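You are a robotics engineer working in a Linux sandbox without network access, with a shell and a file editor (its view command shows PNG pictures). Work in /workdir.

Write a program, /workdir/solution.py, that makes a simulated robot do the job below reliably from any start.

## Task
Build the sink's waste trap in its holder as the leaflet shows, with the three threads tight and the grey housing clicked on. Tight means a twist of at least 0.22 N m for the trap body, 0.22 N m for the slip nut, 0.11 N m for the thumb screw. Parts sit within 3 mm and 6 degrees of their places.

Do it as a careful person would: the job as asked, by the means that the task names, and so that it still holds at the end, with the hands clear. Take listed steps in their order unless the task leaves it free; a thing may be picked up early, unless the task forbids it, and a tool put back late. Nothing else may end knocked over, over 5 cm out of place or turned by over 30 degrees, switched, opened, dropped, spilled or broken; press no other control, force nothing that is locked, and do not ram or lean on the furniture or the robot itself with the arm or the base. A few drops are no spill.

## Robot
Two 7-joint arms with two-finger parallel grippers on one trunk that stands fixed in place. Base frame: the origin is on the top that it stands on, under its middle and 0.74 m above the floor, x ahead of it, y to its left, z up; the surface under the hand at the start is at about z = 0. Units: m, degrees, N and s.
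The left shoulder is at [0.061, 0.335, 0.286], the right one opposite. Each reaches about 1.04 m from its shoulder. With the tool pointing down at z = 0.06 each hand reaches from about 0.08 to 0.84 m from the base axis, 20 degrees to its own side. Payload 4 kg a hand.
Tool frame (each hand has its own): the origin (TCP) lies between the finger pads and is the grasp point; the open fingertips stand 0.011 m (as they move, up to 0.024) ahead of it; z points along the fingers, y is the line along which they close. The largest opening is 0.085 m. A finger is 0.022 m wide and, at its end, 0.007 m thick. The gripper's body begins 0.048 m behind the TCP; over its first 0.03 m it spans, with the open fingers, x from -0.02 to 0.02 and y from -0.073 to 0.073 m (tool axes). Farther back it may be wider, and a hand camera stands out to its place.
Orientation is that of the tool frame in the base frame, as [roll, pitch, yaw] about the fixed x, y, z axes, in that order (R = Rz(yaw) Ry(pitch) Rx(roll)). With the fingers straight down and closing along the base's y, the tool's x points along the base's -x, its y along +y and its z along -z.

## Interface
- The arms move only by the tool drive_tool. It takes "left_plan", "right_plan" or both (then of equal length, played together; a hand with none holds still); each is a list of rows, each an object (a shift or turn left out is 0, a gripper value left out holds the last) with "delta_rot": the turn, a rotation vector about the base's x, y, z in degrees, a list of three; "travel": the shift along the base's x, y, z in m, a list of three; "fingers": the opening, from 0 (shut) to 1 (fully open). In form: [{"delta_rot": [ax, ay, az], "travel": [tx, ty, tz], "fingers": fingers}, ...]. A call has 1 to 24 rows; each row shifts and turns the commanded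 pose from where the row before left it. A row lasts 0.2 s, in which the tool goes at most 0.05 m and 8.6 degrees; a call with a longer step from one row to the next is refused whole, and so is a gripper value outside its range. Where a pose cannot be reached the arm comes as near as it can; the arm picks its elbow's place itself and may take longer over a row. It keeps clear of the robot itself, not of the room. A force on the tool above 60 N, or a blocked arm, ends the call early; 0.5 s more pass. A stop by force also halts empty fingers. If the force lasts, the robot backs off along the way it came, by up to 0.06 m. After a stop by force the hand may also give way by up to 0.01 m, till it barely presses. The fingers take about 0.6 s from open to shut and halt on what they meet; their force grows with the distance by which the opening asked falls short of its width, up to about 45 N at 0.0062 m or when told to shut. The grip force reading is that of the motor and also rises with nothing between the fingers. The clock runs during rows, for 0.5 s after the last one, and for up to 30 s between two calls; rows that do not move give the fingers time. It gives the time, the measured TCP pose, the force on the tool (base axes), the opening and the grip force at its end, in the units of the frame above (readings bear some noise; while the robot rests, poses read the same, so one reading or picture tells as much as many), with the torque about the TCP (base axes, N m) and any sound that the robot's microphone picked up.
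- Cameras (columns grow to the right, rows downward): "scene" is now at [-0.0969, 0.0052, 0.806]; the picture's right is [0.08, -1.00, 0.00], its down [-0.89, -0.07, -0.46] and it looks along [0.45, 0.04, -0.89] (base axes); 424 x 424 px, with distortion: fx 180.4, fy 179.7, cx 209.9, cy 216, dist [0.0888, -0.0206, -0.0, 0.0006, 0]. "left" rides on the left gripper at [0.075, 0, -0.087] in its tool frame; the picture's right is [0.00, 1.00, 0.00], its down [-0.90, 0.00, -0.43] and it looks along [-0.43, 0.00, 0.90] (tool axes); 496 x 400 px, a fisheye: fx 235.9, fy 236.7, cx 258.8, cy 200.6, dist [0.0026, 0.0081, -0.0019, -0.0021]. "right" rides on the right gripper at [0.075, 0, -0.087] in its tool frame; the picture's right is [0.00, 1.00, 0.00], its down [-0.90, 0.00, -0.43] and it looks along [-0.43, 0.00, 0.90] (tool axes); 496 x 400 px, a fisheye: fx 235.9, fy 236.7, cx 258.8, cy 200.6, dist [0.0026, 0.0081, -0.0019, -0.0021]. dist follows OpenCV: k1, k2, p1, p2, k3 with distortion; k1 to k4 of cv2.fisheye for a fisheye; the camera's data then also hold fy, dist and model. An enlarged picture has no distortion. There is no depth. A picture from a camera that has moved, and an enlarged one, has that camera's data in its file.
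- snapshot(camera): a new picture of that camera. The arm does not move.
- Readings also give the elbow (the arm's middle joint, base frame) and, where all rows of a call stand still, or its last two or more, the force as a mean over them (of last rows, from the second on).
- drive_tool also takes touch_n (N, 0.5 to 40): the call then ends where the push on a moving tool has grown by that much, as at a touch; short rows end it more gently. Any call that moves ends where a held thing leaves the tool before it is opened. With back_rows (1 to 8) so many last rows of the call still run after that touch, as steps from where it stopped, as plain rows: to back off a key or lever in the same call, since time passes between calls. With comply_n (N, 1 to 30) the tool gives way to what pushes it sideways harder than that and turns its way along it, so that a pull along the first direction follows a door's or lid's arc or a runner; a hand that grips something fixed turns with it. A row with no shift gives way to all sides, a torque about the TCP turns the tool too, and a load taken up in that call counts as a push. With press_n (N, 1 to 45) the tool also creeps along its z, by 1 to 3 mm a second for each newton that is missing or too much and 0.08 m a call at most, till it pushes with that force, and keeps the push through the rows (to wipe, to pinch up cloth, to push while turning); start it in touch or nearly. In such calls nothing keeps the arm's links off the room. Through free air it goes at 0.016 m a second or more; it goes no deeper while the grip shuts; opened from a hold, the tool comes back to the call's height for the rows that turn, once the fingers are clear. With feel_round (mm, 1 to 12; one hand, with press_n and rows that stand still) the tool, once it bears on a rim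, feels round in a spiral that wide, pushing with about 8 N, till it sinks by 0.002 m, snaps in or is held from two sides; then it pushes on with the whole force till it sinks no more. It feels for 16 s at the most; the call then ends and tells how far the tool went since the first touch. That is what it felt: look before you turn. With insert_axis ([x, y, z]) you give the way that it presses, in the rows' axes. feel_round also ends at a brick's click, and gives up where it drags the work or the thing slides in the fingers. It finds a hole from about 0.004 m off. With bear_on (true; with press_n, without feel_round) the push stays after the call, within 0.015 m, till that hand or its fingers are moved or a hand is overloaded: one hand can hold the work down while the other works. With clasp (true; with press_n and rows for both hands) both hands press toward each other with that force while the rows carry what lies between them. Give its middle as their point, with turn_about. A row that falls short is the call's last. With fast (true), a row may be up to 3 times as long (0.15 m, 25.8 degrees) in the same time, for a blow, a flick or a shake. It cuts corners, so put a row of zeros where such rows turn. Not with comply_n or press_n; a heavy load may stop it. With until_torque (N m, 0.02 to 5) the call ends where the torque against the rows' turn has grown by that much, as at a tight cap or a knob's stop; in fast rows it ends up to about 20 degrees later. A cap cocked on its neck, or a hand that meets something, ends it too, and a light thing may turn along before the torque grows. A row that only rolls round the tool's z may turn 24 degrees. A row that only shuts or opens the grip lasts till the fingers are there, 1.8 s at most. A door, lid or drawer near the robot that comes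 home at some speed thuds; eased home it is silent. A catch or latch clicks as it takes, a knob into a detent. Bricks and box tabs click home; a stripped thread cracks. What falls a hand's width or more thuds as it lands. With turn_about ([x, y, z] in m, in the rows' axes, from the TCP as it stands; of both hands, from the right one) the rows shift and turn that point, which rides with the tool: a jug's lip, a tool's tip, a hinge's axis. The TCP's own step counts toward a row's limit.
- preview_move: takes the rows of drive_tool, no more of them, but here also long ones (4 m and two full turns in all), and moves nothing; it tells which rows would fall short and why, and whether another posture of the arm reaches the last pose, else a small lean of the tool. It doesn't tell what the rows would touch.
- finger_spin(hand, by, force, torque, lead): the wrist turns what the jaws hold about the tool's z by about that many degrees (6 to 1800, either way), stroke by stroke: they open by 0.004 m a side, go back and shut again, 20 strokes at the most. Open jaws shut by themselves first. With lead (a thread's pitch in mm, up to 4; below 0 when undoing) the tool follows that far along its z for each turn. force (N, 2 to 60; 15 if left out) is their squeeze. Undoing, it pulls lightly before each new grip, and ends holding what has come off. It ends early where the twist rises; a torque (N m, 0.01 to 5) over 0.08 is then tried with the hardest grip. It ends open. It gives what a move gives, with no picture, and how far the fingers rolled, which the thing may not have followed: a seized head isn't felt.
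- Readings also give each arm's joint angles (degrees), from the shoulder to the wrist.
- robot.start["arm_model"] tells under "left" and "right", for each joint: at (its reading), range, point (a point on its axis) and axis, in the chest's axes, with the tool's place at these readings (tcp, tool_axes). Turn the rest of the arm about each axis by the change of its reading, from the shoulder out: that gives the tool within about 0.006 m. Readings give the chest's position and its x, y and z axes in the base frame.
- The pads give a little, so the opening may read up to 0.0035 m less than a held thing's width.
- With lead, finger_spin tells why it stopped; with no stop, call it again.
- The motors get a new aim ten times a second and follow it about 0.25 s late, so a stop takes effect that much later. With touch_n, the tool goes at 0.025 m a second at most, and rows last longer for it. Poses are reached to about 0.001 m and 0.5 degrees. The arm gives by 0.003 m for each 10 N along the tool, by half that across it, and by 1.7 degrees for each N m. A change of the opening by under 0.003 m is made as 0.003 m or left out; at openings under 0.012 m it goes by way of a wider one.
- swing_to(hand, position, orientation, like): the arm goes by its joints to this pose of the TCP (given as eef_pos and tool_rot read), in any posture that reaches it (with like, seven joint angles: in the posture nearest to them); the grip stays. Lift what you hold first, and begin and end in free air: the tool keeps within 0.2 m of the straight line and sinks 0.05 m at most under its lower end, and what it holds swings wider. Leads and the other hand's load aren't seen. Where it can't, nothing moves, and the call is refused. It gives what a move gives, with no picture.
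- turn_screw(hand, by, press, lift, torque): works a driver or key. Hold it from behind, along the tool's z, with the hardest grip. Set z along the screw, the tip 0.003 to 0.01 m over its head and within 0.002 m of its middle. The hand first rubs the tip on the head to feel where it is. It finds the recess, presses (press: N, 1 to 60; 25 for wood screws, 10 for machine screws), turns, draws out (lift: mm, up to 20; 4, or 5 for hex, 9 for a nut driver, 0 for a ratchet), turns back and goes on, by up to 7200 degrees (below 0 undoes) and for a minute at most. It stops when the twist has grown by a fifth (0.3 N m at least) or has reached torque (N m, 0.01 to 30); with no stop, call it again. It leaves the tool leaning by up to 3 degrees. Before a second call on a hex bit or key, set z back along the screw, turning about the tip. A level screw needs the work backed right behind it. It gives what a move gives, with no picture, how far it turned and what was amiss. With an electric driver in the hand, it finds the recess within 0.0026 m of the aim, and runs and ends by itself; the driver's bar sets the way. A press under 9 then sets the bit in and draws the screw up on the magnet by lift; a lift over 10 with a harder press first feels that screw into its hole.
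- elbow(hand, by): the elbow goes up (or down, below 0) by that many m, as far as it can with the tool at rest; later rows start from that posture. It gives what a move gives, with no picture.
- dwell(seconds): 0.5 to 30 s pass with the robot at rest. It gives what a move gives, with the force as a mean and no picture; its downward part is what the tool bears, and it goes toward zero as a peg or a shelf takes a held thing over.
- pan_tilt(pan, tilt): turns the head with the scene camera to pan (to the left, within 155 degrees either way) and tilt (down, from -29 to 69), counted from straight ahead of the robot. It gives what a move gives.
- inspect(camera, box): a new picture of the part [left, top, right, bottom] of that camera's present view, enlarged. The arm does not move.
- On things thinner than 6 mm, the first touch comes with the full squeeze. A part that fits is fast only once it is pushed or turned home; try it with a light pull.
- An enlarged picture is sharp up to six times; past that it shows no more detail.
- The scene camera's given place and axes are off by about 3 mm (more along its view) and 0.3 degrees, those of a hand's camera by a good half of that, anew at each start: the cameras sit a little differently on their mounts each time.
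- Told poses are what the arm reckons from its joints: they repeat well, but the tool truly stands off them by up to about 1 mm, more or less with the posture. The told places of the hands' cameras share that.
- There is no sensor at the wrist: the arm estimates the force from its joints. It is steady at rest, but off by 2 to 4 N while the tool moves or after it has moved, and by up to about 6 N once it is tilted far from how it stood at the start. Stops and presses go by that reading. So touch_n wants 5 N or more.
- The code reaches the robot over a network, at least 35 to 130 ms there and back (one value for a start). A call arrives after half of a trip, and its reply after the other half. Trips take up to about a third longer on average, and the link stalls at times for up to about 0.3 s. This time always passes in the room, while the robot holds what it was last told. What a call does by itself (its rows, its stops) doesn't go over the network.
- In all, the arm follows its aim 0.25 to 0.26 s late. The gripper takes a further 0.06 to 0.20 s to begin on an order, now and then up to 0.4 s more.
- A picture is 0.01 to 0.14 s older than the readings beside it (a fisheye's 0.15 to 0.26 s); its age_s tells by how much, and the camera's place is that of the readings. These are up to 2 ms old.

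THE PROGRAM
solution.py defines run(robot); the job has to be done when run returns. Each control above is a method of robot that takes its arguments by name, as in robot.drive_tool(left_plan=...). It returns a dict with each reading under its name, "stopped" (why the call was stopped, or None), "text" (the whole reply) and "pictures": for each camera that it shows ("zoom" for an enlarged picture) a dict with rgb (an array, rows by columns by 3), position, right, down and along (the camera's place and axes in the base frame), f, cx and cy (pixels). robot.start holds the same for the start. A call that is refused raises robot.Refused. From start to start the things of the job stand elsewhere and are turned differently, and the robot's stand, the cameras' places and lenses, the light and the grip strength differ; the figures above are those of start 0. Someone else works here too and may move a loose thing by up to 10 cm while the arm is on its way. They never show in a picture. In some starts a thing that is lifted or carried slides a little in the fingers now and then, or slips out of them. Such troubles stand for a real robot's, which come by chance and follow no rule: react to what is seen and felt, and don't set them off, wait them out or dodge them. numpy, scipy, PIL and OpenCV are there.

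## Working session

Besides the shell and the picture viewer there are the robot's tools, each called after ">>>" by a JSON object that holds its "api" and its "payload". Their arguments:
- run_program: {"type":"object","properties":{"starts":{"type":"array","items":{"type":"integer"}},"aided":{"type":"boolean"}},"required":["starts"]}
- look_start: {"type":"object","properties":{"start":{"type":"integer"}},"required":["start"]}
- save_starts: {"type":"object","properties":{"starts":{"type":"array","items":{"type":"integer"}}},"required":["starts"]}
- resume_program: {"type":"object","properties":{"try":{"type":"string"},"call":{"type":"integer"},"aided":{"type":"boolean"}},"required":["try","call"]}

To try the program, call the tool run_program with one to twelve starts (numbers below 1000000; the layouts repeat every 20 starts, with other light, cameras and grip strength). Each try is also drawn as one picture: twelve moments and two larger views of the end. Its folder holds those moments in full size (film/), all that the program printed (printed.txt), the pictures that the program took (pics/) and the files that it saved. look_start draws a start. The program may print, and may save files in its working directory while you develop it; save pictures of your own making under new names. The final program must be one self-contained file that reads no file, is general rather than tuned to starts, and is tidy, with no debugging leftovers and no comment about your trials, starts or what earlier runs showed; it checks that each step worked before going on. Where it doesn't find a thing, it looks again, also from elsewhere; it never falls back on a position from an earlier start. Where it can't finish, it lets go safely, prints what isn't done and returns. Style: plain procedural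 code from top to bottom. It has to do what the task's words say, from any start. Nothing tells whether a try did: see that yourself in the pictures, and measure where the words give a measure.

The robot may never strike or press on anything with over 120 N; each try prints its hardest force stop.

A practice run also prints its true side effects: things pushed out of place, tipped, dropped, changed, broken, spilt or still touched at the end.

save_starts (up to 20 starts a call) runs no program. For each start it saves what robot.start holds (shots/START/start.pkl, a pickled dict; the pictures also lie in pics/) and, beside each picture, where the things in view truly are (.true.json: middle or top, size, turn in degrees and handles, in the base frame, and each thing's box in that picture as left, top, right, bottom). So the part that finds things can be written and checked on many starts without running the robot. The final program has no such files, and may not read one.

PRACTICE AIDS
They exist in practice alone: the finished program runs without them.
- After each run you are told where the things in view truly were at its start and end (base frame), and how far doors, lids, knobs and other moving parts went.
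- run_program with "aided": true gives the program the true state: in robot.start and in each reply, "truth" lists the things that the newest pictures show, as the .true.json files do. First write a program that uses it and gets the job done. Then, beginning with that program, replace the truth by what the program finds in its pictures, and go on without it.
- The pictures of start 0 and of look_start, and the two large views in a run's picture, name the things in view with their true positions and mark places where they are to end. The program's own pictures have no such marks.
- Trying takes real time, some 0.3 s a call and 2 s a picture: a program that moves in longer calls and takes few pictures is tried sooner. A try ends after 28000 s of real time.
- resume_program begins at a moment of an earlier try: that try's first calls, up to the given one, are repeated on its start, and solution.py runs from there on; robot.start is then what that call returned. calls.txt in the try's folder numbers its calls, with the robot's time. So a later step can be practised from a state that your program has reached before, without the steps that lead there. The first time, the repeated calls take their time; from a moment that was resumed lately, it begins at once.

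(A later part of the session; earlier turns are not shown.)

>>> {"api": "run_program", "payload": {"starts": [700,702,704,706,707,709,711,713,716,718]}}

```text
start 700: the program ran to its end; ended at 1682 s after 592 calls; force stops 0; side effects: none; picture: runs/092_start700/film.png
truly, at the start (base frame, m): trap cup middle [0.138, -0.062, 0.031], turned -163.0 degrees; cup seal middle [0.265, 0.089, 0.011], turned -92.0 degrees; dip tube middle [0.24, -0.087, 0.03], turned 105.0 degrees; inlet pipe middle [0.341, 0.14, 0.048], turned -9.0 degrees; pipe washer middle [0.35, 0.086, 0.012], turned -92.0 degrees; waste gasket middle [0.435, 0.083, 0.011], turned -92.0 degrees; waste strainer middle [0.439, -0.132, 0.006], turned 93.0 degrees; trap body middle [0.347, -0.256, 0.025], turned -86.0 degrees; slip nut middle [0.173, 0.11, 0.012], turned 148.0 degrees; waste housing middle [0.451, 0.243, 0.023], turned -177.0 degrees; thumb screw middle [0.226, 0.011, 0.01], turned -39.0 degrees; short flask middle [0.438, -0.435, 0.04], turned -90.0 degrees; trap leaflet middle [0.614, 0.012, 0.133], turned -88.0 degrees; soap grate middle [0.378, -0.355, 0.007], turned -86.0 degrees; seal rest middle [0.35, 0.086, 0.005], turned -92.0 degrees; screw block middle [0.288, 0.265, 0.011], turned -90.0 degrees
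truly, at the end (base frame, m): trap cup middle [0.348, -0.05, 0.043], turned -151.0 degrees; cup seal middle [0.348, -0.05, 0.059], turned -91.0 degrees; dip tube middle [0.349, -0.051, 0.067], turned 103.0 degrees; inlet pipe middle [0.349, -0.051, 0.145], turned -11.0 degrees; pipe washer middle [0.348, -0.05, 0.146], turned -101.0 degrees; waste gasket middle [0.348, -0.051, 0.219], turned -91.0 degrees; waste strainer middle [0.349, -0.051, 0.218], turned 91.0 degrees; trap body middle [0.349, -0.067, 0.102], turned -89.0 degrees; slip nut middle [0.348, -0.05, 0.141], turned 125.0 degrees; waste housing middle [0.348, -0.051, 0.198], turned -177.0 degrees; thumb screw middle [0.348, -0.051, 0.22], turned -76.0 degrees; bamboo tray middle [0.308, 0.75, 0.018], turned -90.0 degrees; stone stand middle [0.323, -0.632, 0.011], turned -90.0 degrees; black collar middle [0.258, -0.435, 0.013], turned -90.0 degrees; tall flask middle [0.438, -0.835, 0.055], turned -90.0 degrees; bristle head middle [0.443, -0.735, 0.023], turned -90.0 degrees
Setback: the seal could not be lifted.
The trap is built, tight and clicked on.

start 702: the program ran to its end; ended at 1508 s after 571 calls; force stops 0; side effects: none; picture: runs/092_start702/film.png
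truly, at the start (base frame, m): trap cup middle [0.188, -0.227, 0.031], turned -132.0 degrees; cup seal middle [0.19, 0.081, 0.011], turned -87.0 degrees; dip tube middle [0.232, -0.087, 0.03], turned 144.0 degrees; inlet pipe middle [0.294, 0.009, 0.048], turned 30.0 degrees; pipe washer middle [0.275, 0.085, 0.012], turned -87.0 degrees; waste gasket middle [0.36, 0.089, 0.011], turned -87.0 degrees; waste strainer middle [0.447, 0.244, 0.006], turned 4.0 degrees; trap body middle [0.34, -0.188, 0.025], turned 154.0 degrees; slip nut middle [0.454, -0.047, 0.012], turned 138.0 degrees; waste housing middle [0.106, 0.205, 0.023], turned -27.0 degrees; thumb screw middle [0.348, 0.325, 0.01], turned 74.0 degrees; trap leaflet middle [0.622, 0.01, 0.133], turned -90.0 degrees; screw block middle [0.288, 0.265, 0.011], turned -90.0 degrees; soap grate middle [0.378, -0.355, 0.007], turned -86.0 degrees; seal rest middle [0.275, 0.085, 0.005], turned -87.0 degrees; black pump head middle [0.265, -0.36, 0.009], turned -90.0 degrees
truly, at the end (base frame, m): trap cup middle [0.348, -0.05, 0.043], turned -31.0 degrees; cup seal middle [0.349, -0.049, 0.059], turned -83.0 degrees; dip tube middle [0.349, -0.05, 0.067], turned 143.0 degrees; inlet pipe middle [0.348, -0.049, 0.145], turned 27.0 degrees; pipe washer middle [0.348, -0.05, 0.146], turned -93.0 degrees; waste gasket middle [0.348, -0.049, 0.219], turned -87.0 degrees; waste strainer middle [0.348, -0.049, 0.218], turned 5.0 degrees; trap body middle [0.347, -0.066, 0.102], turned -95.0 degrees; slip nut middle [0.348, -0.05, 0.141], turned 133.0 degrees; waste housing middle [0.348, -0.049, 0.198], turned -29.0 degrees; thumb screw middle [0.348, -0.049, 0.22], turned -63.0 degrees; bamboo tray middle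 [0.308, 0.75, 0.018], turned -90.0 degrees; stone stand middle [0.323, -0.632, 0.011], turned -90.0 degrees; black collar middle [0.258, -0.435, 0.013], turned -90.0 degrees; tall flask middle [0.438, -0.835, 0.055], turned -90.0 degrees; bristle head middle [0.443, -0.735, 0.023], turned -90.0 degrees
The trap is built, tight and clicked on.

start 704: the program ran to its end; ended at 1837 s after 660 calls; force stops 0; side effects: none; picture: runs/092_start704/film.png
truly, at the start (base frame, m): trap cup middle [0.075, -0.167, 0.031], turned 141.0 degrees; cup seal middle [0.24, 0.031, 0.011], turned -89.0 degrees; dip tube middle [0.22, -0.198, 0.03], turned 54.0 degrees; inlet pipe middle [0.254, 0.102, 0.048], turned 1.0 degrees; pipe washer middle [0.325, 0.033, 0.012], turned -89.0 degrees; waste gasket middle [0.41, 0.034, 0.011], turned -89.0 degrees; waste strainer middle [0.007, 0.117, 0.006], turned -80.0 degrees; trap body middle [0.39, -0.095, 0.026], turned 158.0 degrees; slip nut middle [0.156, -0.035, 0.012], turned -4.0 degrees; waste housing middle [0.398, 0.258, 0.023], turned -28.0 degrees; thumb screw middle [0.37, 0.156, 0.01], turned 129.0 degrees; trap leaflet middle [0.573, -0.015, 0.133], turned -89.0 degrees; seal rest middle [0.325, 0.033, 0.005], turned -89.0 degrees; soap grate middle [0.328, -0.405, 0.007], turned -86.0 degrees; screw block middle [0.238, 0.215, 0.011], turned -90.0 degrees; short flask middle [0.388, -0.485, 0.04], turned -90.0 degrees
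truly, at the end (base frame, m): trap cup middle [0.298, -0.1, 0.043], turned 149.0 degrees; cup seal middle [0.298, -0.1, 0.059], turned -87.0 degrees; dip tube middle [0.298, -0.099, 0.067], turned 47.0 degrees; inlet pipe middle [0.298, -0.1, 0.145], turned 2.0 degrees; pipe washer middle [0.298, -0.099, 0.146], turned -88.0 degrees; waste gasket middle [0.298, -0.1, 0.219], turned -85.0 degrees; waste strainer middle [0.298, -0.1, 0.218], turned -81.0 degrees; trap body middle [0.299, -0.116, 0.102], turned -88.0 degrees; slip nut middle [0.298, -0.1, 0.141], turned -25.0 degrees; waste housing middle [0.298, -0.1, 0.198], turned -23.0 degrees; thumb screw middle [0.298, -0.1, 0.22], turned -127.0 degrees; bamboo tray middle [0.258, 0.7, 0.018], turned -90.0 degrees; stone stand middle [0.273, -0.682, 0.011], turned -90.0 degrees; bristle head middle [0.393, -0.785, 0.023], turned -90.0 degrees; neck seal middle [0.293, -0.495, 0.005], turned -90.0 degrees; soap block middle [0.393, -0.585, 0.014], turned -6.0 degrees
Setback: the body could not be lifted.
Setback: the arm was stopped: stopped (right hand): the held thing left the tool; the commanded pose is now the measured one.
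The trap is built, tight and clicked on.

start 706: the program ran to its end; ended at 1584 s after 588 calls; force stops 0; side effects: none; picture: runs/092_start706/film.png
truly, at the start (base frame, m): trap cup middle [0.384, -0.265, 0.031], turned 75.0 degrees; cup seal middle [0.246, 0.157, 0.011], turned -106.0 degrees; dip tube middle [0.453, 0.024, 0.03], turned -72.0 degrees; inlet pipe middle [0.168, 0.057, 0.048], turned 155.0 degrees; pipe washer middle [0.328, 0.134, 0.012], turned -106.0 degrees; waste gasket middle [0.41, 0.111, 0.011], turned -106.0 degrees; waste strainer middle [0.083, 0.122, 0.006], turned 8.0 degrees; trap body middle [0.285, -0.033, 0.028], turned 35.0 degrees; slip nut middle [0.184, -0.156, 0.012], turned 72.0 degrees; waste housing middle [0.397, 0.275, 0.023], turned 12.0 degrees; thumb screw middle [0.264, 0.331, 0.01], turned -156.0 degrees; seal rest middle [0.328, 0.134, 0.005], turned -106.0 degrees; trap leaflet middle [0.613, 0.054, 0.133], turned -89.0 degrees; screw block middle [0.288, 0.265, 0.011], turned -90.0 degrees; soap grate middle [0.378, -0.355, 0.007], turned -86.0 degrees; short flask middle [0.438, -0.435, 0.04], turned -90.0 degrees
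truly, at the end (base frame, m): trap cup middle [0.349, -0.05, 0.043], turned 90.0 degrees; cup seal middle [0.348, -0.049, 0.059], turned -105.0 degrees; dip tube middle [0.349, -0.05, 0.067], turned -74.0 degrees; inlet pipe middle [0.349, -0.049, 0.145], turned 163.0 degrees; pipe washer middle [0.349, -0.05, 0.146], turned -115.0 degrees; waste gasket middle [0.349, -0.049, 0.219], turned -98.0 degrees; waste strainer middle [0.349, -0.05, 0.218], turned 15.0 degrees; trap body middle [0.348, -0.066, 0.102], turned -91.0 degrees; slip nut middle [0.349, -0.05, 0.141], turned 59.0 degrees; waste housing middle [0.349, -0.049, 0.198], turned 19.0 degrees; thumb screw middle [0.349, -0.049, 0.22], turned -135.0 degrees; bamboo tray middle [0.308, 0.75, 0.018], turned -90.0 degrees; stone stand middle [0.323, -0.632, 0.011], turned -90.0 degrees; black collar middle [0.258, -0.435, 0.013], turned -90.0 degrees; tall flask middle [0.438, -0.835, 0.055], turned -90.0 degrees; bristle head middle [0.443, -0.735, 0.023], turned -90.0 degrees
Setback: the body could not be lifted.
The trap is built, tight and clicked on.

start 707: the program ran to its end; ended at 1553 s after 583 calls; force stops 0; side effects: none; picture: runs/092_start707/film.png
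truly, at the start (base frame, m): trap cup middle [0.244, 0.009, 0.031], turned 47.0 degrees; cup seal middle [0.29, 0.271, 0.011], turned -101.0 degrees; dip tube middle [0.475, 0.157, 0.03], turned 108.0 degrees; inlet pipe middle [0.229, 0.097, 0.048], turned 114.0 degrees; pipe washer middle [0.373, 0.254, 0.012], turned -101.0 degrees; waste gasket middle [0.457, 0.237, 0.011], turned -101.0 degrees; waste strainer middle [0.158, 0.426, 0.006], turned 103.0 degrees; trap body middle [0.415, -0.035, 0.025], turned 66.0 degrees; slip nut middle [0.383, 0.392, 0.012], turned -174.0 degrees; waste housing middle [0.178, 0.294, 0.023], turned 179.0 degrees; thumb screw middle [0.2, 0.152, 0.01], turned 7.0 degrees; trap leaflet middle [0.622, 0.21, 0.133], turned -90.0 degrees; seal rest middle [0.373, 0.254, 0.005], turned -101.0 degrees; screw block middle [0.288, 0.465, 0.011], turned -90.0 degrees; soap grate middle [0.378, -0.155, 0.007], turned -86.0 degrees; black pump head middle [0.265, -0.16, 0.009], turned -90.0 degrees
truly, at the end (base frame, m): trap cup middle [0.349, 0.15, 0.043], turned 30.0 degrees; cup seal middle [0.348, 0.15, 0.059], turned -101.0 degrees; dip tube middle [0.349, 0.15, 0.067], turned 105.0 degrees; inlet pipe middle [0.349, 0.15, 0.145], turned 116.0 degrees; pipe washer middle [0.348, 0.15, 0.146], turned -99.0 degrees; waste gasket middle [0.348, 0.15, 0.219], turned -98.0 degrees; waste strainer middle [0.348, 0.151, 0.218], turned 103.0 degrees; trap body middle [0.35, 0.133, 0.102], turned -86.0 degrees; slip nut middle [0.349, 0.15, 0.141], turned 169.0 degrees; waste housing middle [0.349, 0.15, 0.198], turned 180.0 degrees; thumb screw middle [0.349, 0.15, 0.22], turned -155.0 degrees; long pump tube middle [0.408, -0.764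, 0.07], turned -90.0 degrees; short pump tube middle [0.408, -0.816, 0.085], turned -90.0 degrees; pump block middle [0.408, -0.79, 0.047], turned -90.0 degrees; tall flask middle [0.438, -0.635, 0.055], turned -90.0 degrees; screw block middle [0.288, 0.465, 0.011], turned -90.0 degrees
Setback: the seal could not be lifted.
The trap is built, tight and clicked on.

start 709: the program ran to its end; ended at 2176 s after 787 calls; force stops 0; side effects: none; picture: runs/092_start709/film.png
truly, at the start (base frame, m): trap cup middle [0.366, -0.213, 0.031], turned 77.0 degrees; cup seal middle [0.217, 0.101, 0.011], turned -83.0 degrees; dip tube middle [0.459, -0.24, 0.03], turned 144.0 degrees; inlet pipe middle [0.283, 0.358, 0.048], turned 35.0 degrees; pipe washer middle [0.301, 0.111, 0.012], turned -83.0 degrees; waste gasket middle [0.385, 0.122, 0.011], turned -83.0 degrees; waste strainer middle [0.219, -0.075, 0.006], turned -167.0 degrees; trap body middle [0.425, -0.063, 0.028], turned -147.0 degrees; slip nut middle [0.382, 0.278, 0.012], turned 44.0 degrees; waste housing middle [0.141, 0.256, 0.023], turned -70.0 degrees; thumb screw middle [0.256, 0.027, 0.01], turned 102.0 degrees; soap grate middle [0.378, -0.355, 0.007], turned -86.0 degrees; short flask middle [0.438, -0.435, 0.04], turned -90.0 degrees; trap leaflet middle [0.619, 0.024, 0.133], turned -90.0 degrees; black pump head middle [0.265, -0.36, 0.009], turned -90.0 degrees; neck seal middle [0.343, -0.445, 0.005], turned -90.0 degrees
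truly, at the end (base frame, m): trap cup middle [0.347, -0.05, 0.043], turned 90.0 degrees; cup seal middle [0.348, -0.05, 0.059], turned -89.0 degrees; inlet pipe middle [0.347, -0.051, 0.145], turned 36.0 degrees; waste gasket middle [0.347, -0.051, 0.219], turned -82.0 degrees; waste strainer middle [0.346, -0.05, 0.218], turned -167.0 degrees; trap body middle [0.347, -0.067, 0.102], turned -91.0 degrees; slip nut middle [0.347, -0.05, 0.141], turned 30.0 degrees; waste housing middle [0.347, -0.051, 0.198], turned 97.0 degrees; thumb screw middle [0.347, -0.051, 0.22], turned 168.0 degrees; bamboo tray middle [0.308, 0.75, 0.018], turned -90.0 degrees; stone stand middle [0.323, -0.632, 0.011], turned -90.0 degrees; black collar middle [0.258, -0.435, 0.013], turned -90.0 degrees; tall flask middle [0.438, -0.835, 0.055], turned -90.0 degrees; bristle head middle [0.443, -0.735, 0.023], turned -90.0 degrees; long pump tube middle [0.408, -0.964, 0.07], turned -90.0 degrees; neck seal middle [0.343, -0.445, 0.005], turned -90.0 degrees
Setback: the arm was stopped: stopped (right hand): the held thing left the tool; the commanded pose is now the measured one.
Setback: the arm was stopped: stopped (left hand): the held thing left the tool; the commanded pose is now the measured one.
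Setback: the arm was stopped: stopped (left hand): the held thing left the tool; the commanded pose is now the measured one.
The trap is built, tight and clicked on.

start 711: the program ran to its end; ended at 1573 s after 578 calls; force stops 0; side effects: none; picture: runs/092_start711/film.png
truly, at the start (base frame, m): trap cup middle [0.347, -0.194, 0.031], turned -60.0 degrees; cup seal middle [0.268, 0.083, 0.011], turned -75.0 degrees; dip tube middle [0.118, 0.0, 0.03], turned 35.0 degrees; inlet pipe middle [0.254, 0.009, 0.048], turned 143.0 degrees; pipe washer middle [0.35, 0.105, 0.012], turned -75.0 degrees; waste gasket middle [0.432, 0.127, 0.011], turned -75.0 degrees; waste strainer middle [0.166, 0.191, 0.006], turned 87.0 degrees; trap body middle [0.448, -0.052, 0.025], turned -156.0 degrees; slip nut middle [0.329, 0.196, 0.012], turned -78.0 degrees; waste housing middle [0.473, 0.352, 0.023], turned 33.0 degrees; thumb screw middle [0.212, 0.267, 0.01], turned -73.0 degrees; trap leaflet middle [0.624, 0.019, 0.133], turned -90.0 degrees; screw block middle [0.288, 0.265, 0.011], turned -90.0 degrees; seal rest middle [0.35, 0.105, 0.005], turned -75.0 degrees; bamboo tray middle [0.308, 0.75, 0.018], turned -90.0 degrees; soap grate middle [0.378, -0.355, 0.007], turned -86.0 degrees
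truly, at the end (base frame, m): trap cup middle [0.348, -0.05, 0.043], turned -92.0 degrees; cup seal middle [0.348, -0.05, 0.059], turned -83.0 degrees; dip tube middle [0.349, -0.051, 0.067], turned 31.0 degrees; inlet pipe middle [0.348, -0.05, 0.145], turned 129.0 degrees; pipe washer middle [0.348, -0.05, 0.146], turned -71.0 degrees; waste gasket middle [0.348, -0.051, 0.219], turned -82.0 degrees; waste strainer middle [0.347, -0.051, 0.218], turned 74.0 degrees; trap body middle [0.348, -0.067, 0.102], turned -89.0 degrees; slip nut middle [0.348, -0.05, 0.141], turned -97.0 degrees; waste housing middle [0.348, -0.05, 0.198], turned 21.0 degrees; thumb screw middle [0.348, -0.05, 0.22], turned 108.0 degrees; bamboo tray middle [0.308, 0.75, 0.018], turned -90.0 degrees; stone stand middle [0.323, -0.632, 0.011], turned -90.0 degrees; black collar middle [0.258, -0.435, 0.013], turned -90.0 degrees; tall flask middle [0.438, -0.835, 0.055], turned -90.0 degrees; bristle head middle [0.443, -0.735, 0.023], turned -90.0 degrees
The trap is built, tight and clicked on.

start 713: the program ran to its end; ended at 1725 s after 645 calls; force stops 0; side effects: none; picture: runs/092_start713/film.png
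truly, at the start (base frame, m): trap cup middle [0.255, -0.2, 0.031], turned -12.0 degrees; cup seal middle [0.273, 0.098, 0.011], turned -83.0 degrees; dip tube middle [0.343, -0.261, 0.03], turned 4.0 degrees; inlet pipe middle [0.466, 0.257, 0.048], turned 33.0 degrees; pipe washer middle [0.358, 0.108, 0.012], turned -83.0 degrees; waste gasket middle [0.442, 0.118, 0.011], turned -83.0 degrees; waste strainer middle [0.185, 0.021, 0.006], turned 0.0 degrees; trap body middle [0.482, -0.011, 0.025], turned -84.0 degrees; slip nut middle [0.177, 0.323, 0.012], turned 40.0 degrees; waste housing middle [0.383, 0.271, 0.023], turned -66.0 degrees; thumb screw middle [0.275, 0.009, 0.01], turned -38.0 degrees; seal rest middle [0.358, 0.108, 0.005], turned -83.0 degrees; screw block middle [0.288, 0.265, 0.011], turned -90.0 degrees; trap leaflet middle [0.622, 0.01, 0.133], turned -90.0 degrees; soap grate middle [0.378, -0.355, 0.007], turned -86.0 degrees; short flask middle [0.438, -0.435, 0.04], turned -90.0 degrees
truly, at the end (base frame, m): trap cup middle [0.348, -0.05, 0.043], turned 30.0 degrees; inlet pipe middle [0.349, -0.05, 0.145], turned 34.0 degrees; waste gasket middle [0.349, -0.05, 0.219], turned -86.0 degrees; waste strainer middle [0.349, -0.05, 0.218], turned -12.0 degrees; trap body middle [0.349, -0.067, 0.102], turned -87.0 degrees; slip nut middle [0.349, -0.05, 0.141], turned 27.0 degrees; waste housing middle [0.349, -0.05, 0.198], turned -61.0 degrees; thumb screw middle [0.349, -0.05, 0.22], turned 163.0 degrees; bamboo tray middle [0.308, 0.75, 0.018], turned -90.0 degrees; stone stand middle [0.323, -0.632, 0.011], turned -90.0 degrees; black collar middle [0.258, -0.435, 0.013], turned -90.0 degrees; tall flask middle [0.438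, -0.835, 0.055], turned -90.0 degrees; bristle head middle [0.443, -0.735, 0.023], turned -90.0 degrees; long pump tube middle [0.408, -0.964, 0.07], turned -90.0 degrees; neck seal middle [0.343, -0.445, 0.005], turned -90.0 degrees; soap block middle [0.443, -0.535, 0.014], turned -6.0 degrees
Setback: the arm was stopped: stopped (right hand): the held thing left the tool; the commanded pose is now the measured one.
Setback: the strainer could not be lifted.
The trap is built, tight and clicked on.

start 716: the program ran to its end; ended at 1781 s after 679 calls; force stops 0; side effects: none; picture: runs/092_start716/film.png
truly, at the start (base frame, m): trap cup middle [0.161, -0.209, 0.031], turned 56.0 degrees; cup seal middle [0.243, -0.027, 0.011], turned -86.0 degrees; dip tube middle [0.263, -0.312, 0.03], turned -175.0 degrees; inlet pipe middle [0.358, 0.107, 0.048], turned -133.0 degrees; pipe washer middle [0.328, -0.022, 0.012], turned -86.0 degrees; waste gasket middle [0.413, -0.016, 0.011], turned -86.0 degrees; waste strainer middle [0.411, 0.256, 0.006], turned -52.0 degrees; trap body middle [0.41, -0.349, 0.025], turned -105.0 degrees; slip nut middle [0.239, -0.121, 0.012], turned 5.0 degrees; waste housing middle [0.129, 0.156, 0.023], turned 8.0 degrees; thumb screw middle [0.307, 0.041, 0.01], turned 107.0 degrees; trap leaflet middle [0.625, -0.011, 0.133], turned -90.0 degrees; short flask middle [0.438, -0.535, 0.04], turned -90.0 degrees; soap grate middle [0.378, -0.455, 0.007], turned -86.0 degrees; neck seal middle [0.343, -0.545, 0.005], turned -90.0 degrees; black pump head middle [0.265, -0.46, 0.009], turned -90.0 degrees
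truly, at the end (base frame, m): trap cup middle [0.348, -0.15, 0.043], turned 89.0 degrees; cup seal middle [0.347, -0.149, 0.059], turned -95.0 degrees; inlet pipe middle [0.347, -0.149, 0.145], turned -135.0 degrees; waste gasket middle [0.348, -0.149, 0.219], turned -92.0 degrees; waste strainer middle [0.348, -0.149, 0.218], turned -54.0 degrees; trap body middle [0.347, -0.166, 0.102], turned -92.0 degrees; slip nut middle [0.348, -0.15, 0.141], turned -17.0 degrees; waste housing middle [0.347, -0.149, 0.198], turned 6.0 degrees; thumb screw middle [0.347, -0.149, 0.22], turned -81.0 degrees; bamboo tray middle [0.308, 0.65, 0.018], turned -90.0 degrees; stone stand middle [0.323, -0.732, 0.011], turned -90.0 degrees; black collar middle [0.258, -0.535, 0.013], turned -90.0 degrees; neck seal middle [0.343, -0.545, 0.005], turned -90.0 degrees; black pump head middle [0.265, -0.46, 0.009], turned -90.0 degrees; soap block middle [0.443, -0.635, 0.014], turned -6.0 degrees; short flask middle [0.438, -0.535, 0.04], turned -90.0 degrees
Setback: the screw is not where it was seen.
Setback: the fingers did not get hold of the screw.
Setback: the fingers did not get hold of the screw.
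The trap is built, tight and clicked on.

start 718: the program ran to its end; ended at 1637 s after 634 calls; force stops 0; side effects: none; picture: runs/092_start718/film.png
truly, at the start (base frame, m): trap cup middle [0.181, -0.114, 0.031], turned 37.0 degrees; cup seal middle [0.18, 0.264, 0.011], turned -94.0 degrees; dip tube middle [0.269, -0.122, 0.03], turned -92.0 degrees; inlet pipe middle [0.213, 0.36, 0.048], turned -105.0 degrees; pipe washer middle [0.265, 0.258, 0.012], turned -94.0 degrees; waste gasket middle [0.35, 0.253, 0.011], turned -94.0 degrees; waste strainer middle [0.272, 0.429, 0.006], turned -166.0 degrees; trap body middle [0.147, 0.02, 0.025], turned -24.0 degrees; slip nut middle [0.019, 0.106, 0.012], turned 170.0 degrees; waste housing middle [0.027, 0.465, 0.023], turned 170.0 degrees; thumb screw middle [0.24, 0.188, 0.01], turned -97.0 degrees; trap leaflet middle [0.514, 0.082, 0.133], turned -90.0 degrees; seal rest middle [0.265, 0.258, 0.005], turned -94.0 degrees; soap grate middle [0.278, -0.205, 0.007], turned -86.0 degrees; screw block middle [0.188, 0.415, 0.011], turned -90.0 degrees; short flask middle [0.338, -0.285, 0.04], turned -90.0 degrees
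truly, at the end (base frame, m): cup seal middle [0.248, 0.099, 0.059], turned -98.0 degrees; inlet pipe middle [0.248, 0.099, 0.145], turned -102.0 degrees; pipe washer middle [0.247, 0.1, 0.146], turned -93.0 degrees; waste gasket middle [0.247, 0.099, 0.219], turned -92.0 degrees; waste strainer middle [0.247, 0.099, 0.218], turned -166.0 degrees; trap body middle [0.247, 0.083, 0.102], turned -92.0 degrees; slip nut middle [0.248, 0.099, 0.141], turned 146.0 degrees; waste housing middle [0.248, 0.099, 0.198], turned 171.0 degrees; thumb screw middle [0.248, 0.099, 0.22], turned -46.0 degrees; long pump tube middle [0.308, -0.814, 0.07], turned -90.0 degrees; short pump tube middle [0.308, -0.866, 0.085], turned -90.0 degrees; tall flask middle [0.338, -0.685, 0.055], turned -90.0 degrees; pump block middle [0.308, -0.84, 0.047], turned -90.0 degrees; bristle head middle [0.343, -0.585, 0.023], turned -90.0 degrees; bamboo tray middle [0.208, 0.9, 0.018], turned -90.0 degrees; stone stand middle [0.223, -0.482, 0.011], turned -90.0 degrees
The trap is built, tight and clicked on.
```

```bash
cd /workdir && cmp solution.py dev/bak/clean_092.py && echo same && python3 -c "import ast;ast.parse(open('solution.py').read());print('parses')"
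```

```text
same
parses
```

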